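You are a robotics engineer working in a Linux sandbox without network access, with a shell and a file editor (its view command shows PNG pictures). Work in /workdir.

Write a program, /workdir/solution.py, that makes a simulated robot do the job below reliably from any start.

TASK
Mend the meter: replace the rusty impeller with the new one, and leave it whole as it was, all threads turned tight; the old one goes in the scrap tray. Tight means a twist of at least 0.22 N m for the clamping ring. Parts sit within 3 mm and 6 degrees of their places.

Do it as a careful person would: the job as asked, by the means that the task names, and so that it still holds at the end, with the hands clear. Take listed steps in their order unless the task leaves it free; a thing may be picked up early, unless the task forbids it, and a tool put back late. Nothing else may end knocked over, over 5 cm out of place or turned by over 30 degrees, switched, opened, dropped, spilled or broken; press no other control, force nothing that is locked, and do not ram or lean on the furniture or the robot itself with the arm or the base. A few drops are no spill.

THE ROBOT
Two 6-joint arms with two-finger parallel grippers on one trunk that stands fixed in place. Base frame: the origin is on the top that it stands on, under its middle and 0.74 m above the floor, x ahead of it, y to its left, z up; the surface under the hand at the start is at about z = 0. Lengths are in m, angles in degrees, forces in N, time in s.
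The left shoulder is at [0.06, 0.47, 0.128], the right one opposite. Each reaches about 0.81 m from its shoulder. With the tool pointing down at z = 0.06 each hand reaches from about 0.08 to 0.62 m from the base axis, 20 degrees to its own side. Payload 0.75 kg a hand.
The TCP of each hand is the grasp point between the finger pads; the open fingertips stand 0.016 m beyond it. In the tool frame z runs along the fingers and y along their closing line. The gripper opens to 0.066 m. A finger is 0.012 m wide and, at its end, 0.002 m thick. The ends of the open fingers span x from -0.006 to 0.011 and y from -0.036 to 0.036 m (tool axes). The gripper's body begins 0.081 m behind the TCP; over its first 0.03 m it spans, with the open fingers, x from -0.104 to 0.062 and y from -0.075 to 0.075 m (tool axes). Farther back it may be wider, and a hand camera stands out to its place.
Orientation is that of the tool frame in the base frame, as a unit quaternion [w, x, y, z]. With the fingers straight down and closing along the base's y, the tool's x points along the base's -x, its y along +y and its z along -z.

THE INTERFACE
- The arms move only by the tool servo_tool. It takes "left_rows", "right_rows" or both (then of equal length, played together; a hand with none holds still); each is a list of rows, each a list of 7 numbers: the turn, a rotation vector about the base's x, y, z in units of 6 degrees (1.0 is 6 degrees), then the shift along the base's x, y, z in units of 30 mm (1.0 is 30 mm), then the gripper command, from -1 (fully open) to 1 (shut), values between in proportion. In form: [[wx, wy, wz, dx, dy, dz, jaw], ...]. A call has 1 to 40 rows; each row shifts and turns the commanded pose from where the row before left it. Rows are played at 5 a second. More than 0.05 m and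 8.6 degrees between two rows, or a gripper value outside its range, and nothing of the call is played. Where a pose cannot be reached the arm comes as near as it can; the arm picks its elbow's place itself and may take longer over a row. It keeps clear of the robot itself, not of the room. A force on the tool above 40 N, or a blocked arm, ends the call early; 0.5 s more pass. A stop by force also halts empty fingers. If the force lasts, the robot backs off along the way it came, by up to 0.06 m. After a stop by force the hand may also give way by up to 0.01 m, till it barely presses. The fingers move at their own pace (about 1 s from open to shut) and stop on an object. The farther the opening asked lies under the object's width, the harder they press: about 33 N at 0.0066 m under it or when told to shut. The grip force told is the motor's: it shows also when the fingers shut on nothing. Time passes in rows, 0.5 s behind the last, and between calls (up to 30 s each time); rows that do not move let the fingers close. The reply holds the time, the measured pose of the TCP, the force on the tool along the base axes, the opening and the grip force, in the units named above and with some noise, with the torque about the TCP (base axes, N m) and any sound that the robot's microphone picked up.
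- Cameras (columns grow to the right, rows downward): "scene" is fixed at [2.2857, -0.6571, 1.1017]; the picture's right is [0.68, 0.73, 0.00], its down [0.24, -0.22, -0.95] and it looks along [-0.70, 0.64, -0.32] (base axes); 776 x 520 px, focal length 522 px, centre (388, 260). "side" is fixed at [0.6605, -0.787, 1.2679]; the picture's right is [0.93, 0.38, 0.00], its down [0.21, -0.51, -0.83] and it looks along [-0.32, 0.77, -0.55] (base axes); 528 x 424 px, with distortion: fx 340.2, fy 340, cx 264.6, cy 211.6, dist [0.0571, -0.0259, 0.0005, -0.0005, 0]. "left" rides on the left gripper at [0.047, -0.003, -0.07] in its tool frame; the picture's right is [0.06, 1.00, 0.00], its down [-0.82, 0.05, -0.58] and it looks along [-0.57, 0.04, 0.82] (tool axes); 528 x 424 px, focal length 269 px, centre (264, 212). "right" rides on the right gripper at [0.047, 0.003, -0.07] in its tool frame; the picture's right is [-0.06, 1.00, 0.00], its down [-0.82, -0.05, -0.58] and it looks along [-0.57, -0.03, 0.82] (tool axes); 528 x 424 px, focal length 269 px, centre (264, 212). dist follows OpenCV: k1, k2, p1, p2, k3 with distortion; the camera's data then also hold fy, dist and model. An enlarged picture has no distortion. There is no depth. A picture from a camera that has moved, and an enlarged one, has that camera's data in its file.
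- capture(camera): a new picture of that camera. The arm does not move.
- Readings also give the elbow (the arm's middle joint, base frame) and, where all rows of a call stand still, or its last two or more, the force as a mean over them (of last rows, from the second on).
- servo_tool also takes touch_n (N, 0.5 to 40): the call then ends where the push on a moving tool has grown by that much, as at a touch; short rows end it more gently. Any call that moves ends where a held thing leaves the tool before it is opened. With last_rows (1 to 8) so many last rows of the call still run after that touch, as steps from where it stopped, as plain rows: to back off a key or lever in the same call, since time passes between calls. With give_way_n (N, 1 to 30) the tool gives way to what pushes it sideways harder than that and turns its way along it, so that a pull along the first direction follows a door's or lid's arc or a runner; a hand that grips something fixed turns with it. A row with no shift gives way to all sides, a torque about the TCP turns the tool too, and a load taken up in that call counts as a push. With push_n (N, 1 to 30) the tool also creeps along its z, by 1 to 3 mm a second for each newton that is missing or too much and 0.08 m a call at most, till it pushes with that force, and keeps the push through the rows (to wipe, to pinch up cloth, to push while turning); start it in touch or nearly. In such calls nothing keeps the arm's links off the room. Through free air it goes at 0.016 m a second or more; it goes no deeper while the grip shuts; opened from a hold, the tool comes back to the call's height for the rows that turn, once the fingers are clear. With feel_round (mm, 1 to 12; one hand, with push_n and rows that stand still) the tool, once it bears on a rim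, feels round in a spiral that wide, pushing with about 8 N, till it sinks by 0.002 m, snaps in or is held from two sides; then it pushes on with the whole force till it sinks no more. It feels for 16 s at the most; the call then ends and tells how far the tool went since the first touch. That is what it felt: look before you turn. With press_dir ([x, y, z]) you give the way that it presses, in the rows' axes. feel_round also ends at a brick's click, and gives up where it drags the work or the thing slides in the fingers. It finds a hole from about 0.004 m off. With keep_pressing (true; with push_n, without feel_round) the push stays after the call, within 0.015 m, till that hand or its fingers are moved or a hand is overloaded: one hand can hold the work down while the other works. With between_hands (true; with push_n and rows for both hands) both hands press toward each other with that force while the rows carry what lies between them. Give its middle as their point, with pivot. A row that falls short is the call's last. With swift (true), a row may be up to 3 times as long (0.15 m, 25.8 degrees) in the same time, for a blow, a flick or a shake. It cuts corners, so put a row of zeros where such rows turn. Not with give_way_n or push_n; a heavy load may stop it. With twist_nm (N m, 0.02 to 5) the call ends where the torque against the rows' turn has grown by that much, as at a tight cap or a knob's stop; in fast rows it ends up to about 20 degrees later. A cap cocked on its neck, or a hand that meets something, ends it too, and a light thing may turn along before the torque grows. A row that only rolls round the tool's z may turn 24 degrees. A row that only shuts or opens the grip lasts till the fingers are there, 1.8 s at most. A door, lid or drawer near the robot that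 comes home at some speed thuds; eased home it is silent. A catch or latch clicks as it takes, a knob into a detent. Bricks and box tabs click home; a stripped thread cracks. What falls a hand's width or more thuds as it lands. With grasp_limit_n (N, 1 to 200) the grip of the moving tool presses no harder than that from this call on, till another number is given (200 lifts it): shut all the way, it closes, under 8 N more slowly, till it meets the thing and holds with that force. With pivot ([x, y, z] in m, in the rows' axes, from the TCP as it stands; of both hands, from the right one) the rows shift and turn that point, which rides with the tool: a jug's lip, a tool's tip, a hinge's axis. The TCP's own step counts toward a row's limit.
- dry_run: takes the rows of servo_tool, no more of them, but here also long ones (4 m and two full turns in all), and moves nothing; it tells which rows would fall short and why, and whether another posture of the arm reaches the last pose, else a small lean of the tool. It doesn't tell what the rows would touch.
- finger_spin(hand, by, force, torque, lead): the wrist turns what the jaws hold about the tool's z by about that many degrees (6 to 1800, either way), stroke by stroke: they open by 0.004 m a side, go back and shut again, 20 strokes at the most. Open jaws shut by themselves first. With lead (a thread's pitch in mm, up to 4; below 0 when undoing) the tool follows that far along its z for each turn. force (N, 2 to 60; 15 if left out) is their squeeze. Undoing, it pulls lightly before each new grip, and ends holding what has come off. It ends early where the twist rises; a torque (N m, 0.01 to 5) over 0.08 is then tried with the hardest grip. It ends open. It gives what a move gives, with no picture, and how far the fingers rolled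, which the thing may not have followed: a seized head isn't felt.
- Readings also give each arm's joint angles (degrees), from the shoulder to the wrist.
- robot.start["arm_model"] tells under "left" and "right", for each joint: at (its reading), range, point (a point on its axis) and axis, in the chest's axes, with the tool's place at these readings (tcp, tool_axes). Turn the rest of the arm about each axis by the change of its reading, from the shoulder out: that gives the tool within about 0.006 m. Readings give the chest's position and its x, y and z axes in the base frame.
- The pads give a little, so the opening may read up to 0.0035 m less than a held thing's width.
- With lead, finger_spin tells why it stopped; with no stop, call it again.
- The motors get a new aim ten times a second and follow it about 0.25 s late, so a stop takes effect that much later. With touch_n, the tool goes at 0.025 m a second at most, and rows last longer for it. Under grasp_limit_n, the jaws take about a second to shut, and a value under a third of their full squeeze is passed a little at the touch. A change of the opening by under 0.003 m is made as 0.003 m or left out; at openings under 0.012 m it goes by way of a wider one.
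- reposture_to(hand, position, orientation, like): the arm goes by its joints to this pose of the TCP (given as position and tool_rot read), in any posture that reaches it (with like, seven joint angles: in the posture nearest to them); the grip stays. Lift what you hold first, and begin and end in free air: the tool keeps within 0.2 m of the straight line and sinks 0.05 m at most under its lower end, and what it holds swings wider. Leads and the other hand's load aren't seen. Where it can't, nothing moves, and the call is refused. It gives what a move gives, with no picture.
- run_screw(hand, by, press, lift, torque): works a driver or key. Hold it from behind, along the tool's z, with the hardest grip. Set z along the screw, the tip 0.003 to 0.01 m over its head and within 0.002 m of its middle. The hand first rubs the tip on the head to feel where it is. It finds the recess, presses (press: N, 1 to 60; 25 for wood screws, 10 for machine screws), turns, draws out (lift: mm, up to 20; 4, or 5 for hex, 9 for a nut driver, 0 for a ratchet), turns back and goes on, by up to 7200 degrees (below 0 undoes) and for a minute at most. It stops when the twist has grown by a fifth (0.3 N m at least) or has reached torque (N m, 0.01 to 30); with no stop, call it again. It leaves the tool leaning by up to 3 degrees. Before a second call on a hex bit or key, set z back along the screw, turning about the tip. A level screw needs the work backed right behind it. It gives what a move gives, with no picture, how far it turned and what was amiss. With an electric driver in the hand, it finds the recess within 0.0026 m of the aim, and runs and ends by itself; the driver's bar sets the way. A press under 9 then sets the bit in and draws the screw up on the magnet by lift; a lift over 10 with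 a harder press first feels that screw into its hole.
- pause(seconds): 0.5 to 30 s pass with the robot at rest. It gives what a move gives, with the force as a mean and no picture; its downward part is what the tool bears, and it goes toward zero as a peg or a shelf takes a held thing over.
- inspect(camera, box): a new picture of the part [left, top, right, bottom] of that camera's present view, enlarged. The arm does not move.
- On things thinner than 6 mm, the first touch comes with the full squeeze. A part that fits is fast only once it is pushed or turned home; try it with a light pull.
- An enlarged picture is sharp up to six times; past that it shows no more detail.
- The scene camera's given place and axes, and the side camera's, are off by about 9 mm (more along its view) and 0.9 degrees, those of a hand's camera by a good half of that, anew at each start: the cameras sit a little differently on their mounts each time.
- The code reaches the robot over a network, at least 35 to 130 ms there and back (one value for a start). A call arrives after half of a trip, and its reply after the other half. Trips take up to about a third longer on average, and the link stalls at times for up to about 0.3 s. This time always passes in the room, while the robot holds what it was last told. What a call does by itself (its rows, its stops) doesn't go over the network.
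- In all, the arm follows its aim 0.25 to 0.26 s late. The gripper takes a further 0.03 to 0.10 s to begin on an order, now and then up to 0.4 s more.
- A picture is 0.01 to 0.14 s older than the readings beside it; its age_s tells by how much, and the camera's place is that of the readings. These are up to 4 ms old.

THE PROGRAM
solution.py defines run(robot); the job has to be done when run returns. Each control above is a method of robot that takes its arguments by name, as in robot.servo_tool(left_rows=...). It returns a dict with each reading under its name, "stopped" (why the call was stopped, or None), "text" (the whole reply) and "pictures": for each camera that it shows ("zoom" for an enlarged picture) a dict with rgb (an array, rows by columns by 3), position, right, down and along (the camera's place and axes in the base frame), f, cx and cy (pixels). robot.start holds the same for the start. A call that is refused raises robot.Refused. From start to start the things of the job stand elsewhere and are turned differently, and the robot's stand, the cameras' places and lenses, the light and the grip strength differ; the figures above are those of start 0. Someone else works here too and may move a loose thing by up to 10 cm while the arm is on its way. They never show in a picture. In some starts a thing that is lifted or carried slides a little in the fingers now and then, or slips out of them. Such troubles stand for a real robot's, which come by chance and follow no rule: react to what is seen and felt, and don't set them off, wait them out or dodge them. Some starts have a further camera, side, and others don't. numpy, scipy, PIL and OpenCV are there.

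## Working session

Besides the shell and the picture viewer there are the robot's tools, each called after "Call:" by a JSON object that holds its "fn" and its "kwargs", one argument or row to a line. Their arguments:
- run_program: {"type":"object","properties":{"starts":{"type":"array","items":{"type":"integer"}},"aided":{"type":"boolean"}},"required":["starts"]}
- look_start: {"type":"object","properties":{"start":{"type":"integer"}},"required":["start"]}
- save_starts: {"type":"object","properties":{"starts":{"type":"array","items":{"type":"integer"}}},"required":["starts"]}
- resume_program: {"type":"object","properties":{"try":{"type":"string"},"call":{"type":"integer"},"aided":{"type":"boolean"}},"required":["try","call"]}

Start 0 reads:
time_s: 0.0
left_position: [0.3209, 0.1476, 0.2518]
left_tool_rot: [-0.007, 0.003, 1.0, 0.008]
left_force: [-0.3, -1.3, 0.2]
left_moment: [-0.03, -0.01, -0.01]
left_grip_width: 0.066
left_grasp_force: 0.2
left_joint angles: [51.0, 12.3, 0.0, 69.5, 0.0, 99.5, 50.7]
left_elbow: [0.137, 0.3749, 0.4091]
right_position: [0.262, -0.121, 0.2896]
right_tool_rot: [-0.006, -0.004, 1.0, -0.009]
right_force: [-0.7, -0.6, -0.6]
right_moment: [0.01, -0.01, -0.01]
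right_grip_width: 0.066
right_grasp_force: 0.0
right_joint angles: [59.9, 11.5, 0.0, 63.1, 0.1, 106.6, 59.4]
right_elbow: [0.1189, -0.3681, 0.4101]
chest position: [0.0001, -0.0, 0.1279]
chest axes: [[1.0, -0.0004, 0.0], [0.0004, 1.0, 0.0], [0.0, 0.0, 1.0]]
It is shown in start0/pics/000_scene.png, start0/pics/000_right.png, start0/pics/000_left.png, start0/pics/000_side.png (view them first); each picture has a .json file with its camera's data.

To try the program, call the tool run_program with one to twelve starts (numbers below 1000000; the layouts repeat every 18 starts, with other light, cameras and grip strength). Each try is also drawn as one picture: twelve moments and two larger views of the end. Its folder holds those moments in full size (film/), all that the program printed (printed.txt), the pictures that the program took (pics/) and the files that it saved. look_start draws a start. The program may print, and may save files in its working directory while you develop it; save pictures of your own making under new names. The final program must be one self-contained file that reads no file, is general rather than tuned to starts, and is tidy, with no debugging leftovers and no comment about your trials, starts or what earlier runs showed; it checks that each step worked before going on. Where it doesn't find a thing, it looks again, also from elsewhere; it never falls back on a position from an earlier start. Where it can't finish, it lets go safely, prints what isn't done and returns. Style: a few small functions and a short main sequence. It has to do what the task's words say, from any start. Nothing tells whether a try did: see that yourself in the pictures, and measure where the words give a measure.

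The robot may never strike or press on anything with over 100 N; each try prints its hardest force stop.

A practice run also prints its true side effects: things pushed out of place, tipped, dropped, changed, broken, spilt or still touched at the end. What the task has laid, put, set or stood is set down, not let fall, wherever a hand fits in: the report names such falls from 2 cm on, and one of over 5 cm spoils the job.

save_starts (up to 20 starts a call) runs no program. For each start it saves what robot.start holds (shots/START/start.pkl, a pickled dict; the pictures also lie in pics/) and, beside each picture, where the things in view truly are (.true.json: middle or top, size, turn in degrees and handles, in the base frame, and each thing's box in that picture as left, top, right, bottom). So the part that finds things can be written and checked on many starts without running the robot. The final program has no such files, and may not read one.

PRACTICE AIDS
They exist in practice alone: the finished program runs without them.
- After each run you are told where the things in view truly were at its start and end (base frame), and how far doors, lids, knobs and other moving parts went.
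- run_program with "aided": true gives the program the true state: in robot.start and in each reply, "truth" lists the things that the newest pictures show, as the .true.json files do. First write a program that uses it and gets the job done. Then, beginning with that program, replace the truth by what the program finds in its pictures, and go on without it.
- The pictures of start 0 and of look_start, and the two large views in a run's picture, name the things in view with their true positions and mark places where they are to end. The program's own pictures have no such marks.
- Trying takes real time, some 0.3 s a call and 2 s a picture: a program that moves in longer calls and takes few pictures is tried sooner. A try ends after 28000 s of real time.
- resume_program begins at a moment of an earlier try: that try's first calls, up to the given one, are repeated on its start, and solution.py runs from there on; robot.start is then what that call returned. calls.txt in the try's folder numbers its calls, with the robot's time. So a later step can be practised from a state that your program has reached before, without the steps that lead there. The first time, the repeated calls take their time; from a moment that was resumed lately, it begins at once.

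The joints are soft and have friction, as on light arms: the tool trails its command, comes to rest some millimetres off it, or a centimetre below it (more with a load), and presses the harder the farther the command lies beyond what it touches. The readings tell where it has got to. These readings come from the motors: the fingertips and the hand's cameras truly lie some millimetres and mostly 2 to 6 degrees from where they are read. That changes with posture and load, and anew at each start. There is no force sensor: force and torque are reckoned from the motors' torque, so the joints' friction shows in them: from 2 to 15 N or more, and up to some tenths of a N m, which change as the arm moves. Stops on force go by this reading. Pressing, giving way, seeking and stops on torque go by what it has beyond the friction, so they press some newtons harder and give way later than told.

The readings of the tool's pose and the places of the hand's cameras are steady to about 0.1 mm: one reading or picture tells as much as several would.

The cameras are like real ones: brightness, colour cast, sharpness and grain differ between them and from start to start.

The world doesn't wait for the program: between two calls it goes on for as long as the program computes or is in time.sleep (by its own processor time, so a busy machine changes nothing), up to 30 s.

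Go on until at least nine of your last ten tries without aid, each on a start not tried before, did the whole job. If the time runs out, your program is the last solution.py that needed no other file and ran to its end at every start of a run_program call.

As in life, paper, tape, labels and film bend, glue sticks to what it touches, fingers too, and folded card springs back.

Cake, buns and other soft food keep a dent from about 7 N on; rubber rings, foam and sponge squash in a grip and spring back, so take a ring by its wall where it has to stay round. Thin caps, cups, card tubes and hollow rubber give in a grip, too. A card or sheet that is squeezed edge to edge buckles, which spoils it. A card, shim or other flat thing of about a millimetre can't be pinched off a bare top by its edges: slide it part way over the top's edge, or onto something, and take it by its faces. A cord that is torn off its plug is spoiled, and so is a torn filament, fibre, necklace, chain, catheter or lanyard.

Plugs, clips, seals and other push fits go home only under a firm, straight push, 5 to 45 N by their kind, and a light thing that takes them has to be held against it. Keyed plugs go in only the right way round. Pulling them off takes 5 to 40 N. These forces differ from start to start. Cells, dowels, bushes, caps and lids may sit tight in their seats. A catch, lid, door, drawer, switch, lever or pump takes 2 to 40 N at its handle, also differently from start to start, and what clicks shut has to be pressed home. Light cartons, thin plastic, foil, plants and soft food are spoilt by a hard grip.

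```bash
cd /workdir; ls -laR . | head -50; for f in start0/pics/*.json; do echo $f; cat $f; echo; done; nproc; free -g; python3 -c "import cv2, scipy, numpy; print(cv2.__version__, scipy.__version__, numpy.__version__)"; pip list 2>/dev/null
```

```text
.:
total 16
drwxr-xr-x  4 agent agent 4096 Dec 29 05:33 .
drwxr-xr-x 22 root  root  4096 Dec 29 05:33 ..
drwxr-xr-x  2 agent agent 4096 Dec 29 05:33 pics
drwxr-xr-x  3 agent agent 4096 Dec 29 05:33 start0

./pics:
total 8
drwxr-xr-x 2 agent agent 4096 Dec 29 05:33 .
drwxr-xr-x 4 agent agent 4096 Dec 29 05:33 ..

./start0:
total 12
drwxr-xr-x 3 agent agent 4096 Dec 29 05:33 .
drwxr-xr-x 4 agent agent 4096 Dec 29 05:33 ..
drwxr-xr-x 2 agent agent 4096 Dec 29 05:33 pics

./start0/pics:
total 1720
drwxr-xr-x 2 agent agent   4096 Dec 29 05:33 .
drwxr-xr-x 3 agent agent   4096 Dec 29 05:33 ..
-rw-r--r-- 1 agent agent    197 Jan  1  1970 000_left.json
-rw-r--r-- 1 agent agent 316960 Jan  1  1970 000_left.png
-rw-r--r-- 1 agent agent    198 Jan  1  1970 000_right.json
-rw-r--r-- 1 agent agent 325476 Jan  1  1970 000_right.png
-rw-r--r-- 1 agent agent    197 Jan  1  1970 000_scene.json
-rw-r--r-- 1 agent agent 704025 Jan  1  1970 000_scene.png
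-rw-r--r-- 1 agent agent    276 Jan  1  1970 000_side.json
-rw-r--r-- 1 agent agent 382116 Jan  1  1970 000_side.png
start0/pics/000_left.json
{"position": [0.2747, 0.144, 0.3222], "right": [-0.0544, 0.9984, 0.0164], "down": [0.8242, 0.0356, 0.5651], "along": [0.5636, 0.0442, -0.8249], "f": 269.3, "cx": 264.0, "cy": 212.0, "age_s": 0.027}
start0/pics/000_right.json
{"position": [0.2152, -0.1168, 0.3604], "right": [0.052, 0.9985, -0.0195], "down": [0.8235, -0.0317, 0.5663], "along": [0.5649, -0.0456, -0.824], "f": 269.3, "cx": 264.0, "cy": 212.0, "age_s": 0.02}
start0/pics/000_scene.json
{"position": [2.2857, -0.6571, 1.1017], "right": [0.6781, 0.7349, 0.0], "down": [0.2351, -0.2169, -0.9475], "along": [-0.6963, 0.6425, -0.3199], "f": 521.6, "cx": 388.0, "cy": 260.0, "age_s": 0.07}
start0/pics/000_side.json
{"position": [0.6605, -0.787, 1.2679], "right": [0.9251, 0.3796, 0.0], "down": [0.2101, -0.5121, -0.8328], "along": [-0.3161, 0.7705, -0.5536], "f": 340.2, "cx": 264.6, "cy": 211.6, "fy": 340.0, "dist": [0.0571, -0.0259, 0.0005, -0.0005, 0], "model": "radial", "age_s": 0.091}
2
               total        used        free      shared  buff/cache   available
Mem:               3           0           3           0           0           3
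Swap:              0           0           0
4.12.0 1.16.1 2.3.5
```

View /workdir/start0/pics/000_scene.png

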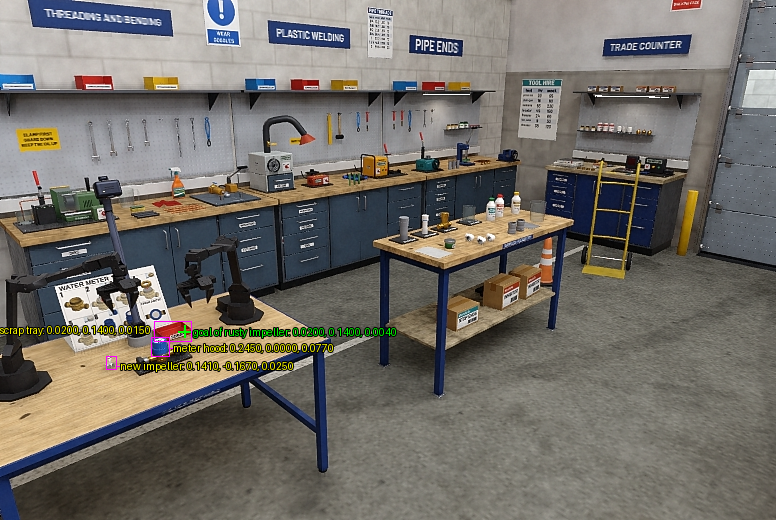

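View /workdir/start0/pics/000_right.png

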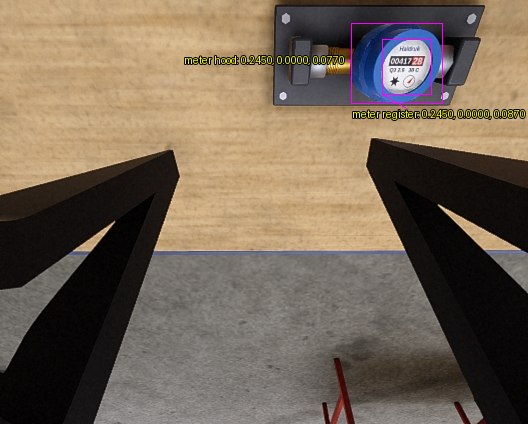

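View /workdir/start0/pics/000_left.png

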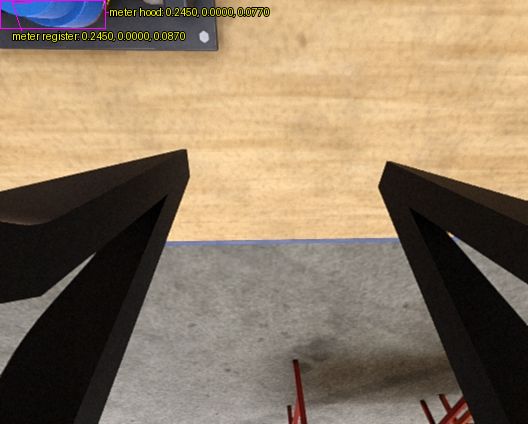

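View /workdir/start0/pics/000_side.png

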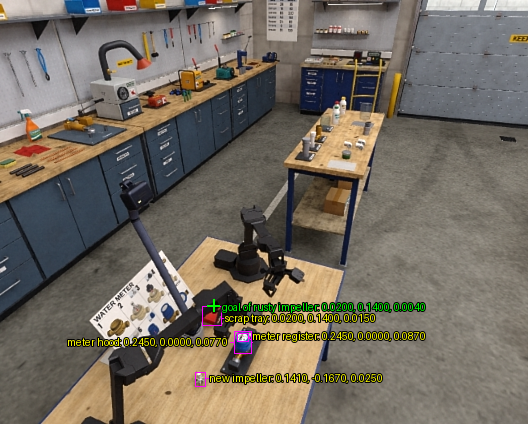

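Call:
{"fn": "save_starts", "kwargs": {
  "starts": [0,1,2,3,4,5,6,7,8,9,10,11,12,13,14,15,16,17]
}}

```text
shots/0: start.pkl, pics/000_scene.true.json, pics/000_right.true.json, pics/000_left.true.json, pics/000_side.true.json
shots/1: start.pkl, pics/000_scene.true.json, pics/000_right.true.json, pics/000_left.true.json, pics/000_side.true.json
shots/2: start.pkl, pics/000_scene.true.json, pics/000_right.true.json, pics/000_left.true.json, pics/000_side.true.json
shots/3: start.pkl, pics/000_scene.true.json, pics/000_right.true.json, pics/000_left.true.json, pics/000_side.true.json
shots/4: start.pkl, pics/000_scene.true.json, pics/000_right.true.json, pics/000_left.true.json, pics/000_side.true.json
shots/5: start.pkl, pics/000_scene.true.json, pics/000_right.true.json, pics/000_left.true.json, pics/000_side.true.json
shots/6: start.pkl, pics/000_scene.true.json, pics/000_right.true.json, pics/000_left.true.json, pics/000_side.true.json
shots/7: start.pkl, pics/000_scene.true.json, pics/000_right.true.json, pics/000_left.true.json, pics/000_side.true.json
shots/8: start.pkl, pics/000_scene.true.json, pics/000_right.true.json, pics/000_left.true.json, pics/000_side.true.json
shots/9: start.pkl, pics/000_scene.true.json, pics/000_right.true.json, pics/000_left.true.json, pics/000_side.true.json
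shots/10: start.pkl, pics/000_scene.true.json, pics/000_right.true.json, pics/000_left.true.json, pics/000_side.true.json
shots/11: start.pkl, pics/000_scene.true.json, pics/000_right.true.json, pics/000_left.true.json, pics/000_side.true.json
shots/12: start.pkl, pics/000_scene.true.json, pics/000_right.true.json, pics/000_left.true.json, pics/000_side.true.json
shots/13: start.pkl, pics/000_scene.true.json, pics/000_right.true.json, pics/000_left.true.json, pics/000_side.true.json
shots/14: start.pkl, pics/000_scene.true.json, pics/000_right.true.json, pics/000_left.true.json, pics/000_side.true.json
shots/15: start.pkl, pics/000_scene.true.json, pics/000_right.true.json, pics/000_left.true.json, pics/000_side.true.json
shots/16: start.pkl, pics/000_scene.true.json, pics/000_right.true.json, pics/000_left.true.json, pics/000_side.true.json
shots/17: start.pkl, pics/000_scene.true.json, pics/000_right.true.json, pics/000_left.true.json, pics/000_side.true.json
```

```bash
cd /workdir; cat > solution.py <<'EOF'
import numpy as np
from PIL import Image
def run(robot):
    print(robot.start.keys())
    print(robot.start['text'])
    print(robot.start['arm_model'])
    print(robot.start.get('truth'))
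    print([m for m in dir(robot)])
    for i,(cam,box) in enumerate([('scene',[50,255,190,360]),('scene',[95,310,215,390]),('side',[85,240,195,345]),('side',[180,295,280,395]),('right',[340,10,460,110])]):
        r=robot.inspect(camera=cam,box=box)
        print(r['text'])
        print({k:(v if k!='rgb' else v.shape) for k,v in r['pictures']['zoom'].items()})
EOF
```

```text
(no output)
```

Call:
{"fn": "run_program", "kwargs": {
  "starts": [0],
  "aided": true
}}

```text
start 0: the program ran to its end; ended at 0 s after 5 calls; force stops 0; side effects: none; picture: runs/002_start0/film.png
truly, at the start (base frame, m): new impeller middle [0.141, -0.167, 0.025], turned 99.0 degrees; meter register middle [0.245, 0.0, 0.087], turned 90.0 degrees; meter hood middle [0.245, 0.0, 0.077], turned 90.0 degrees; scrap top [0.02, 0.14, 0.004], turned 90.0 degrees; scrap tray middle [0.02, 0.14, 0.015], turned 90.0 degrees
truly, at the end (base frame, m): new impeller middle [0.141, -0.167, 0.025], turned 99.0 degrees; meter register middle [0.245, 0.0, 0.087], turned 90.0 degrees; meter hood middle [0.245, 0.0, 0.077], turned 90.0 degrees; scrap top [0.02, 0.14, 0.004], turned 90.0 degrees; scrap tray middle [0.02, 0.14, 0.015], turned 90.0 degrees
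op_z': [0.0, 0.05]}, {'name': 'meter register', 'centre': [0.245, 0.0, 0.087], 'size': [0.048, 0.048, 0.026], 'yaw': 90.0, 'tilt': 0, 'foot_top_z': [0.074, 0.1]}, {'name': 'meter hood', 'centre': [0.245, 0.0, 0.077], 'size': [0.065, 0.065, 0.054], 'yaw': 90.0, 'tilt': 0, 'foot_top_z': [0.05, 0.104]}, {'name': 'scrap', 'top': [0.02, 0.14, 0.004], 'size': [0.124, 0.104], 'yaw': 90.0}, {'name': 'scrap tray', 'centre': [0.02, 0.14, 0.015], 'size': [0.13, 0.11, 0.03], 'yaw': 90.0, 'tilt': 0, 'foot_top_z': [0.0, 0.03]}]
['Refused', '__class__', '__delattr__', '__dict__', '__dir__', '__doc__', '__eq__', '__firstlineno__', '__format__', '__ge__', '__getattr__', '__getattribute__', '__getstate__', '__gt__', '__hash__', '__init__', '__init_subclass__', '__le__', '__lt__', '__module__', '__ne__', '__new__', '__reduce__', '__reduce_ex__', '__repr__', '__setattr__', '__sizeof__', '__static_attributes__', '__str__', '__subclasshook__', '__weakref__', '_answer', '_n', 'start']
4.95 times; it has an f, cx and cy of its own
{'position': array([ 2.2857, -0.6571,  1.1017]), 'right': array([0.6781, 0.7349, 0.    ]), 'down': array([ 0.2351, -0.2169, -0.9475]), 'along': array([-0.6963,  0.6425, -0.3199]), 'f': 2583.1, 'cx': 1715.2, 'cy': 24.8, 'age_s': 0.073, 'rgb': (520, 776, 3)}
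6.47 times; it has an f, cx and cy of its own
{'position': array([ 2.2857, -0.6571,  1.1017]), 'right': array([0.6781, 0.7349, 0.    ]), 'down': array([ 0.2351, -0.2169, -0.9475]), 'along': array([-0.6963,  0.6425, -0.3199]), 'f': 3372.9, 'cx': 1894.7, 'cy': -322.0, 'age_s': 0.113, 'rgb': (520, 776, 3)}
4.08 times; it has an f, cx and cy of its own
{'position': array([ 0.6605, -0.787 ,  1.2679]), 'right': array([0.9251, 0.3796, 0.    ]), 'down': array([ 0.2101, -0.5121, -0.8328]), 'along': array([-0.3161,  0.7705, -0.5536]), 'f': 1388.4, 'cx': 765.6, 'cy': -114.1, 'age_s': 0.062, 'rgb': (425, 528, 3)}
4.34 times; it has an f, cx and cy of its own
{'position': array([ 0.6605, -0.787 ,  1.2679]), 'right': array([0.9251, 0.3796, 0.    ]), 'down': array([ 0.2101, -0.5121, -0.8328]), 'along': array([-0.3161,  0.7705, -0.5536]), 'f': 1475.4, 'cx': 412.9, 'cy': -359.3, 'age_s': 0.102, 'rgb': (425, 528, 3)}
4.24 times; it has an f, cx and cy of its own
{'position': array([ 0.2151, -0.1168,  0.3605]), 'right': array([ 0.0512,  0.9985, -0.0198]), 'down': array([ 0.8243, -0.031 ,  0.5652]), 'along': array([ 0.5638, -0.0453, -0.8247]), 'f': 1142.0, 'cx': -312.6, 'cy': 856.5, 'age_s': 0.047, 'rgb': (424, 528, 3)}
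```

```bash
cd /workdir; ls -R runs/002_start0; cat runs/002_start0/printed.txt | cut -c1-3000; cat runs/002_start0/calls.txt; cat shots/0/pics/000_scene.true.json
```

```text
runs/002_start0:
calls.txt
film
film.png
pics
printed.txt
solution.py

runs/002_start0/film:
00_0s.png
01_0s.png
02_0s.png
03_0s.png
04_0s.png
05_0s.png
06_0s.png
07_0s.png
08_0s.png
09_0s.png
10_0s.png
11_0s.png

runs/002_start0/pics:
000_left.json
000_left.png
000_right.json
000_right.png
000_scene.json
000_scene.png
000_side.json
000_side.png
001_zoom.json
001_zoom.png
002_zoom.json
002_zoom.png
003_zoom.json
003_zoom.png
004_zoom.json
004_zoom.png
005_zoom.json
005_zoom.png
dict_keys(['stopped', 'text', 'time_s', 'left_position', 'left_tool_rot', 'left_force', 'left_moment', 'left_grip_width', 'left_grasp_force', 'left_joint angles', 'left_elbow', 'right_position', 'right_tool_rot', 'right_force', 'right_moment', 'right_grip_width', 'right_grasp_force', 'right_joint angles', 'right_elbow', 'chest position', 'chest axes', 'truth', 'pictures', 'arm_model'])
time_s: 0.0
left_position: [0.3209, 0.1476, 0.2518]
left_tool_rot: [-0.007, 0.003, 1.0, 0.008]
left_force: [-0.3, -1.3, 0.2]
left_moment: [-0.03, -0.01, -0.01]
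left_grip_width: 0.066
left_grasp_force: 0.2
left_joint angles: [51.0, 12.3, 0.0, 69.5, 0.0, 99.5, 50.7]
left_elbow: [0.137, 0.3749, 0.4091]
right_position: [0.262, -0.121, 0.2896]
right_tool_rot: [-0.006, -0.004, 1.0, -0.009]
right_force: [-0.7, -0.6, -0.6]
right_moment: [0.01, -0.01, -0.01]
right_grip_width: 0.066
right_grasp_force: 0.0
right_joint angles: [59.9, 11.5, 0.0, 63.1, 0.1, 106.6, 59.4]
right_elbow: [0.1189, -0.3681, 0.4101]
chest position: [0.0001, -0.0, 0.1279]
chest axes: [[1.0, -0.0004, 0.0], [0.0004, 1.0, 0.0], [0.0, 0.0, 1.0]]
{'left': {'at': [51.0, 12.26, 0.01, 69.52, 0.02, 99.46, 50.68], 'range': [[-175.0, 175.0], [-104.0, 70.0], [0.0, 0.0], [2.0, 178.0], [-175.0, 175.0], [-105.0, 126.0], [-175.0, 175.0]], 'point': [[0.06, 0.47, -0.048], [0.06, 0.47, 0.0], [0.06, 0.47, 0.0], [0.1367, 0.3753, 0.2805], [0.2613, 0.2214, 0.3091], [0.3236, 0.1445, 0.3234], [0.3221, 0.1463, 0.2187]], 'axis': [[0.0, 0.0, -1.0], [0.7771, 0.6293, 0.0], [0.0, 0.0, 0.0], [0.7771, 0.6293, 0.0], [-0.6229, 0.7691, -0.143], [0.7772, 0.6293, -0.0004], [0.0139, -0.0165, 0.9998]], 'slides': [False, False, False, False, False, False, False], 'tcp': [0.3209, 0.1478, 0.1237], 'tool_axes': [[-0.9999, 0.0048, 0.0132], [0.005, 0.9999, 0.0165], [-0.0131, 0.0165, -0.9998]]}, 'right': {'at': [59.9, 11.54, 0.0, 63.14, 0.11, 106.57, 59.43], 'range': [[-175.0, 175.0], [-104.0, 70.0], [0.0, 0.0], [2.0, 178.0], [-175.0, 175.0], [-105.0, 126.0], [-175.0, 175.0]], 'point': [[0.06, -0.47, -0.048], [0.06, -0.47, 0.0], [0.06, -0.47, 0.0], [0.1194, -0.3676, 0.2821], [0.2161, -0.2007, 0.3349], [0.2645, -0.1173, 0.3613], [0.2631, -0.1192, 0.2566]], 'axis': [[0.0, 0.0, 1.0], [-0.8652, 0.5015, 0.0], [0.0, 0.0, 0.0], [-0.8652, 0.5015, 0.0], [0.4837, 0.8344, 0.2642], [-0.8654, 0.5011, 0.0018], [-0.0125, -0.018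, -0.9998]], 'slides': [False, False, False, False, False, False, False], 'tcp': [0.262, -0.1209, 0.1616], 'tool_axes': [[-0.9999, -0.0079, 0.0119], [-0.0081, 0.9998, -0.0179], [-0.0117, -0.018, -0.9998]]}}
[{'name': 'new impeller', 'centre': [0.141, -0.167, 0.025], 'size': [0.035, 0.036, 0.05], 'yaw': 99.0, 'tilt': 0, 'foot_top_z': [0.0, 0.05]}, {'name': 'meter register', 'centre': [0.245, 0.0, 0.087], 'size': [0.048, 0.048, 0.026], 'yaw': 90.0, 'tilt': 0, 'foot_top_z': [0.074, 0.1]}, {'name': 'meter hood', 'centre': [0.245, 0.0, 0.077], 'size': [0.065, 0.065, 0.054], 'yaw': 90.0, 'tilt': 0, 'foot_top_z': [0.05, 0.104]}, {'name': 'scrap', 'top': [0.02, 0.14, 0.004], 'size': [0.124, 0.104], 'yaw': 90.0}, {'name': 'scrap tray', 'centre': [0.02, 0.14, 0.015], 'size': [0.13, 0.11, 0.03], 'yaw': 90.0, 'tilt': 0, 'foot_top_z': [0.0, 0.03]}]
['Refused', '__class__', '__delattr__', '__dict__', '__dir__', '__doc__', '__eq__', '__firstlineno__', '__format__', '__ge__', '__getattr__', '__getattribute__', '__getstate__', '__gt__', '__hash__', '__init__', '__init_subclass__', '__le__', '__lt__', '__module__', '__ne__', '__new__', '__reduce__', '__reduce_ex__', '__repr__', '__setattr__', '__sizeof__', '__static_attributes__', '__str__', '__subclasshook__', '__weakref__', '_answer', '_n', 'start']
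4.95 times; it has an f, cx and cy of its own
{'position': array([ 2.2857, -0.6571,  1.1017]), 'right': array([0.6781, 0.7349, 0.    ]), 'down': array([ 0.2351, -0.2169, -0.9475]), 'along': array([-0.6963,  0.6425, -0.3199]), 'f': 2583.1, 'cx': 1715.2, 'cy': 24.8, 'age_s': 0.073, 'rgb': (520, 776, 3)}
6.47 times; it has an f, cx and cy of its own
{'position': array([ 2.2857, -0.6571,  1.1017]), 'right': array([0.6781, 0.7349, 0.    ]), 'down': array([ 0.2351, -0.2169, -0.9475]), 'along': array([-0.6963,  0.6425, -0.3199]), 'f': 3372.9, 'cx': 1894.7, 'cy': -322.0, 'age_s': 0.113, 'rgb': (520, 776, 3)}
4.08 times; it has an f, cx and cy of its own
{'position': array([ 0.6605, -0.787 ,  1.2679]), 'right': array([0.9251, 0.3796, 0.    ]), 'down': array([ 0.2101, -0.5121, -0.8328]), 'along': array([-0.3161,  0.7705, -0.5536]), 'f': 1388.4, 'cx': 765.6, 'cy': -114.1, 'age_s': 0.062, 'rgb': (425, 528, 3)}
4.34 times; it has an f, cx and cy of its own
{'position': array([ 0.6605, -0.787 ,  1.2679]), 'right': array([0.9251, 0.3796, 0.    ]), 'down': array([ 0.2101, -0.5121, -0.8328]), 'along': array([-0.3161,  0.7705, -0.5536]), 'f': 1475.4, 'cx': 412.9, 'cy': -359.3, 'age_s': 0.102, 'rgb': (425, 528, 3)}
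4.24 times; it has an f, cx and cy of its own
{'position': array([ 0.2151, -0.1168,  0.3605]), 'right': array([ 0.0512,  0.9985, -0.0198]), 'down': array([ 0.8243, -0.031 ,  0.5652]), 'along': array([ 0.5638, -0.0453, -0.8247]), 'f': 1142.0, 'cx': -312.6, 'cy': 856.5, 'age_s': 0.047, 'rgb': (424, 528, 3)}
1 0.1 s inspect
2 0.1 s inspect
3 0.2 s inspect
4 0.2 s inspect
5 0.3 s inspect
{"time_s": 0.0, "things": [{"name": "new impeller", "centre": [0.141, -0.167, 0.025], "size": [0.035, 0.036, 0.05], "yaw": 99.0, "tilt": 0, "foot_top_z": [0.0, 0.05], "box": [106, 356, 116, 369]}, {"name": "meter register", "centre": [0.245, 0.0, 0.087], "size": [0.048, 0.048, 0.026], "yaw": 90.0, "tilt": 0, "foot_top_z": [0.074, 0.1]}, {"name": "meter hood", "centre": [0.245, 0.0, 0.077], "size": [0.065, 0.065, 0.054], "yaw": 90.0, "tilt": 0, "foot_top_z": [0.05, 0.104], "box": [151, 337, 169, 356]}, {"name": "scrap", "top": [0.02, 0.14, 0.004], "size": [0.124, 0.104], "yaw": 90.0}, {"name": "scrap tray", "centre": [0.02, 0.14, 0.015], "size": [0.13, 0.11, 0.03], "yaw": 90.0, "tilt": 0, "foot_top_z": [0.0, 0.03], "box": [154, 321, 191, 341]}]}
```

View /workdir/runs/002_start0/pics/001_zoom.png

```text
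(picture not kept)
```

View /workdir/runs/002_start0/pics/002_zoom.png

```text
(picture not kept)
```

View /workdir/runs/002_start0/pics/003_zoom.png

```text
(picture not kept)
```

View /workdir/runs/002_start0/pics/005_zoom.png

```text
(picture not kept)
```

View /workdir/runs/002_start0/film.png

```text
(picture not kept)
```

```bash
cd /workdir; cat > /tmp/a.py <<'EOF'
import pickle, json, glob, numpy as np
np.set_printoptions(precision=3, suppress=True)
for s in range(18):
    d=pickle.load(open(f'shots/{s}/start.pkl','rb'))
    th={}
    for f in glob.glob(f'shots/{s}/pics/*.true.json'):
        for t in json.load(open(f))['things']:
            th[t['name']]=t
    print(s, list(d['pictures'].keys()), d['left_position'], d['right_position'], d['chest position'], d['arm_model']['left']['point'][1], d['arm_model']['right']['point'][1])
    for n,t in th.items():
        if n=='scrap': continue
        print('    ',n,t.get('centre',t.get('top')),t['size'],t['yaw'])
    print('    scene',d['pictures']['scene']['position'],d['pictures']['scene']['along'],d['pictures']['scene']['f'], d['pictures']['scene']['rgb'].shape, d['pictures']['left']['f'], d['pictures']['left']['rgb'].shape, d['pictures']['left'].get('dist'))
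EOF
python3 /tmp/a.py; python3 -c "import torch" ; python3 -c "import sklearn"; python3 -c "import matplotlib"; python3 -c "import mujoco"; which gcc
```

```text
0 ['scene', 'right', 'left', 'side'] [0.3209, 0.1476, 0.2518] [0.262, -0.121, 0.2896] [0.0001, -0.0, 0.1279] [0.06, 0.47, 0.0] [0.06, -0.47, 0.0]
     new impeller [0.141, -0.167, 0.025] [0.035, 0.036, 0.05] 99.0
     meter register [0.245, 0.0, 0.087] [0.048, 0.048, 0.026] 90.0
     meter hood [0.245, 0.0, 0.077] [0.065, 0.065, 0.054] 90.0
     scrap tray [0.02, 0.14, 0.015] [0.13, 0.11, 0.03] 90.0
    scene [ 2.286 -0.657  1.102] [-0.696  0.642 -0.32 ] 521.6 (520, 776, 3) 269.3 (424, 528, 3) None
1 ['scene', 'right', 'left', 'side'] [0.3042, 0.1805, 0.2523] [0.3238, -0.1394, 0.2514] [-0.0, 0.0001, 0.1279] [0.06, 0.47, 0.0] [0.06, -0.47, 0.0]
     new impeller [0.129, -0.061, 0.025] [0.035, 0.036, 0.05] -60.0
     meter register [0.245, 0.0, 0.087] [0.048, 0.048, 0.026] 90.0
     meter hood [0.245, 0.0, 0.077] [0.065, 0.065, 0.054] 90.0
     scrap tray [0.02, 0.14, 0.015] [0.13, 0.11, 0.03] 90.0
    scene [2.689 0.05  0.95 ] [-0.839  0.471 -0.272] 386.4 (520, 776, 3) 269.3 (424, 528, 3) None
2 ['scene', 'right', 'left', 'side'] [0.332, 0.1211, 0.2504] [0.319, -0.1508, 0.2514] [0.0001, 0.0001, 0.1281] [0.06, 0.47, 0.0] [0.06, -0.47, 0.0]
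     new impeller [0.15, -0.16, 0.025] [0.035, 0.036, 0.05] 50.0
     meter register [0.244, 0.032, 0.087] [0.048, 0.048, 0.026] 135.0
     meter hood [0.244, 0.032, 0.077] [0.065, 0.065, 0.054] 135.0
     scrap tray [0.151, -0.028, 0.015] [0.13, 0.11, 0.03] 135.0
    scene [1.061 0.282 1.04 ] [-0.849  0.114 -0.516] 469.0 (520, 776, 3) 269.3 (424, 528, 3) None
3 ['scene', 'right', 'left', 'side'] [0.3185, 0.1537, 0.2515] [0.3158, -0.1577, 0.2915] [0.0001, -0.0, 0.1278] [0.06, 0.47, 0.0] [0.06, -0.47, 0.0]
     new impeller [0.149, -0.082, 0.025] [0.035, 0.036, 0.05] 137.0
     meter register [0.245, 0.0, 0.087] [0.048, 0.048, 0.026] 90.0
     meter hood [0.245, 0.0, 0.077] [0.065, 0.065, 0.054] 90.0
     scrap tray [0.02, 0.14, 0.015] [0.13, 0.11, 0.03] 90.0
    scene [ 0.984 -1.137  1.189] [-0.368  0.832 -0.415] 659.0 (520, 776, 3) 269.3 (424, 528, 3) None
4 ['scene', 'right', 'left', 'side'] [0.3099, 0.1703, 0.2516] [0.3408, -0.0874, 0.2506] [-0.0, 0.0, 0.128] [0.06, 0.47, 0.0] [0.06, -0.47, 0.0]
     new impeller [0.123, -0.055, 0.025] [0.035, 0.036, 0.05] 176.0
     meter register [0.245, 0.0, 0.087] [0.048, 0.048, 0.026] 90.0
     meter hood [0.245, 0.0, 0.077] [0.065, 0.065, 0.054] 90.0
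     scrap tray [0.02, 0.14, 0.015] [0.13, 0.11, 0.03] 90.0
    scene [ 2.387 -0.566  1.102] [-0.717  0.625 -0.31 ] 510.2 (520, 776, 3) 269.3 (424, 528, 3) None
5 ['scene', 'right', 'left', 'side'] [0.3, 0.4712, 0.3235] [0.2937, -0.2986, 0.3533] [0.0001, -0.0, 0.128] [0.06, 0.47, 0.0] [0.06, -0.47, 0.0]
     new impeller [0.067, -0.067, 0.025] [0.035, 0.036, 0.05] 90.0
     meter register [0.173, -0.103, 0.087] [0.048, 0.048, 0.026] 45.0
     meter hood [0.173, -0.103, 0.077] [0.065, 0.065, 0.054] 45.0
    scene [ 1.2   -2.065  1.161] [-0.05   0.946 -0.321] 519.9 (520, 776, 3) 269.3 (424, 528, 3) None
6 ['scene', 'right', 'left', 'side'] [0.3434, 0.2383, 0.2526] [0.2861, -0.0289, 0.2501] [0.0002, -0.0002, 0.128] [0.06, 0.47, 0.0] [0.06, -0.47, 0.0]
     new impeller [0.124, -0.029, 0.025] [0.035, 0.036, 0.05] 13.0
     meter register [0.245, 0.05, 0.087] [0.048, 0.048, 0.026] 90.0
     meter hood [0.245, 0.05, 0.077] [0.065, 0.065, 0.054] 90.0
     scrap tray [0.02, 0.19, 0.015] [0.13, 0.11, 0.03] 90.0
    scene [-0.103  0.026  0.632] [ 0.347  0.159 -0.924] 369.9 (520, 776, 3) 269.3 (424, 528, 3) None
7 ['scene', 'right', 'left', 'side'] [0.3312, 0.1224, 0.2506] [0.3237, -0.14, 0.2812] [0.0001, 0.0001, 0.1279] [0.06, 0.47, 0.0] [0.06, -0.47, 0.0]
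     new impeller [0.141, -0.071, 0.025] [0.035, 0.036, 0.05] 142.0
     meter register [0.245, 0.0, 0.087] [0.048, 0.048, 0.026] 90.0
     meter hood [0.245, 0.0, 0.077] [0.065, 0.065, 0.054] 90.0
     scrap tray [0.02, 0.14, 0.015] [0.13, 0.11, 0.03] 90.0
    scene [ 1.486 -0.58   1.043] [-0.608  0.686 -0.4  ] 499.5 (520, 776, 3) 269.3 (424, 528, 3) None
8 ['scene', 'right', 'left', 'side'] [0.396, 0.4702, 0.2834] [0.2949, -0.3836, 0.2892] [-0.0002, 0.0001, 0.128] [0.06, 0.47, 0.0] [0.06, -0.47, 0.0]
     new impeller [0.146, -0.039, 0.025] [0.035, 0.036, 0.05] -76.0
     meter register [0.18, -0.244, 0.087] [0.048, 0.048, 0.026] -45.0
     meter hood [0.18, -0.244, 0.077] [0.065, 0.065, 0.054] -45.0
     scrap tray [0.438, -0.184, 0.015] [0.13, 0.11, 0.03] -45.0
    scene [-1.249 -0.486  1.02 ] [ 0.928 -0.039 -0.371] 466.7 (520, 776, 3) 269.3 (424, 528, 3) None
9 ['scene', 'right', 'left', 'side'] [0.3306, 0.1241, 0.2512] [0.3268, -0.1327, 0.2513] [-0.0, 0.0001, 0.128] [0.06, 0.47, 0.0] [0.06, -0.47, 0.0]
     new impeller [0.025, -0.224, 0.025] [0.035, 0.036, 0.05] -89.0
     meter register [0.245, 0.0, 0.087] [0.048, 0.048, 0.026] 90.0
     meter hood [0.245, 0.0, 0.077] [0.065, 0.065, 0.054] 90.0
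     scrap tray [0.02, 0.14, 0.015] [0.13, 0.11, 0.03] 90.0
    scene [ 0.973 -0.876  0.849] [-0.45   0.811 -0.373] 664.5 (520, 776, 3) 269.3 (424, 528, 3) None
10 ['scene', 'right', 'left', 'side'] [0.2742, 0.2244, 0.3092] [0.2877, -0.0171, 0.25] [0.0001, -0.0, 0.1279] [0.06, 0.47, 0.0] [0.06, -0.47, 0.0]
     new impeller [0.366, 0.035, 0.025] [0.035, 0.036, 0.05] -153.0
     meter register [0.245, 0.05, 0.087] [0.048, 0.048, 0.026] 90.0
     meter hood [0.245, 0.05, 0.077] [0.065, 0.065, 0.054] 90.0
     scrap tray [0.02, 0.19, 0.015] [0.13, 0.11, 0.03] 90.0
    scene [ 2.016 -0.133  1.508] [-0.662  0.545 -0.514] 434.0 (520, 776, 3) 269.3 (424, 528, 3) None
11 ['scene', 'right', 'left', 'side'] [0.2863, 0.0349, 0.2502] [0.3994, -0.4398, 0.2531] [-0.0001, 0.0, 0.128] [0.06, 0.47, 0.0] [0.06, -0.47, 0.0]
     new impeller [0.117, 0.008, 0.025] [0.035, 0.036, 0.05] 20.0
     meter register [0.173, -0.103, 0.087] [0.048, 0.048, 0.026] 45.0
     meter hood [0.173, -0.103, 0.077] [0.065, 0.065, 0.054] 45.0
     scrap tray [0.113, 0.156, 0.015] [0.13, 0.11, 0.03] 45.0
    scene [ 0.242 -0.89   1.052] [ 0.121  0.835 -0.536] 441.5 (520, 776, 3) 269.3 (424, 528, 3) None
12 ['scene', 'right', 'left', 'side'] [0.3003, 0.47, 0.324] [0.2725, -0.3182, 0.363] [0.0, 0.0001, 0.128] [0.06, 0.47, 0.0] [0.06, -0.47, 0.0]
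     new impeller [0.126, -0.04, 0.025] [0.035, 0.036, 0.05] 89.0
     meter register [0.18, -0.244, 0.087] [0.048, 0.048, 0.026] -45.0
     meter hood [0.18, -0.244, 0.077] [0.065, 0.065, 0.054] -45.0
     scrap tray [0.438, -0.184, 0.015] [0.13, 0.11, 0.03] -45.0
    scene [-1.17  -0.302  1.257] [ 0.887 -0.092 -0.453] 497.7 (520, 776, 3) 269.3 (424, 528, 3) None
13 ['scene', 'right', 'left', 'side'] [0.2917, 0.3439, 0.3452] [0.3006, -0.4695, 0.3241] [0.0001, 0.0001, 0.128] [0.06, 0.47, 0.0] [0.06, -0.47, 0.0]
     new impeller [0.31, 0.193, 0.025] [0.035, 0.036, 0.05] -112.0
     meter register [0.18, 0.244, 0.087] [0.048, 0.048, 0.026] -135.0
     meter hood [0.18, 0.244, 0.077] [0.065, 0.065, 0.054] -135.0
    scene [0.558 1.539 1.135] [-0.355 -0.847 -0.397] 686.0 (520, 776, 3) 269.3 (424, 528, 3) None
14 ['scene', 'right', 'left', 'side'] [0.3963, 0.4699, 0.2839] [0.2855, -0.4003, 0.291] [0.0001, 0.0, 0.1279] [0.06, 0.47, 0.0] [0.06, -0.47, 0.0]
     new impeller [0.136, -0.109, 0.025] [0.035, 0.036, 0.05] -7.0
     meter register [0.11, -0.244, 0.087] [0.048, 0.048, 0.026] -45.0
     meter hood [0.11, -0.244, 0.077] [0.065, 0.065, 0.054] -45.0
     scrap tray [0.368, -0.184, 0.015] [0.13, 0.11, 0.03] -45.0
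    scene [-1.055 -0.819  0.82 ] [ 0.937  0.01  -0.349] 432.1 (520, 776, 3) 269.3 (424, 528, 3) None
15 ['scene', 'right', 'left', 'side'] [0.3218, 0.1448, 0.2514] [0.276, -0.0826, 0.2947] [0.0001, 0.0, 0.1281] [0.06, 0.47, 0.0] [0.06, -0.47, 0.0]
     new impeller [0.095, 0.03, 0.025] [0.035, 0.036, 0.05] -147.0
     meter register [0.245, 0.0, 0.087] [0.048, 0.048, 0.026] 90.0
     meter hood [0.245, 0.0, 0.077] [0.065, 0.065, 0.054] 90.0
     scrap tray [0.02, 0.14, 0.015] [0.13, 0.11, 0.03] 90.0
    scene [ 1.834 -0.739  1.3  ] [-0.591  0.697 -0.406] 590.1 (520, 776, 3) 269.3 (424, 528, 3) None
16 ['scene', 'right', 'left', 'side'] [0.3307, 0.1258, 0.2512] [0.3277, -0.1305, 0.2516] [0.0, -0.0, 0.1279] [0.06, 0.47, 0.0] [0.06, -0.47, 0.0]
     new impeller [0.039, -0.191, 0.025] [0.035, 0.036, 0.05] 97.0
     meter register [0.245, 0.0, 0.087] [0.048, 0.048, 0.026] 90.0
     meter hood [0.245, 0.0, 0.077] [0.065, 0.065, 0.054] 90.0
     scrap tray [0.02, 0.14, 0.015] [0.13, 0.11, 0.03] 90.0
    scene [2.682 0.245 1.401] [-0.814  0.418 -0.404] 369.2 (520, 776, 3) 269.3 (424, 528, 3) None
17 ['scene', 'right', 'left', 'side'] [0.2905, 0.3482, 0.3015] [0.3003, -0.4696, 0.3241] [0.0001, -0.0001, 0.128] [0.06, 0.47, 0.0] [0.06, -0.47, 0.0]
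     new impeller [0.255, 0.152, 0.025] [0.035, 0.036, 0.05] 21.0
     meter register [0.11, 0.244, 0.087] [0.048, 0.048, 0.026] -135.0
     meter hood [0.11, 0.244, 0.077] [0.065, 0.065, 0.054] -135.0
     water meter leaflet [0.462, -0.005, 0.133] [0.42, 0.193, 0.265] -136.0
    scene [0.546 2.872 1.015] [-0.303 -0.927 -0.22 ] 714.3 (520, 776, 3) 269.3 (424, 528, 3) NoneTraceback (most recent call last):
  File "<string>", line 1, in <module>
    import torch
ModuleNotFoundError: No module named 'torch'
Traceback (most recent call last):
  File "<string>", line 1, in <module>
    import sklearn
ModuleNotFoundError: No module named 'sklearn'
Traceback (most recent call last):
  File "<string>", line 1, in <module>
    import matplotlib
ModuleNotFoundError: No module named 'matplotlib'
which: no gcc in (/usr/local/sbin:/usr/local/bin:/usr/sbin:/usr/bin:/sbin:/bin)
```

```bash
cd /workdir; mkdir -p my; cat > /tmp/a.py <<'EOF'
import pickle, json, glob, numpy as np, cv2
for cam in ['scene','side']:
  for k in range(3):
    ims=[]
    for s in range(k*6,k*6+6):
        d=pickle.load(open(f'shots/{s}/start.pkl','rb'))
        im=d['pictures'][cam]['rgb'][:,:,::-1].copy()
        cv2.putText(im,str(s),(10,30),0,1,(0,255,255),2)
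        ims.append(im)
    m=np.vstack([np.hstack(ims[i*2:i*2+2]) for i in range(3)])
    cv2.imwrite(f'my/{cam}_{k}.png',m)
EOF
python3 /tmp/a.py
```

```text
(no output)
```

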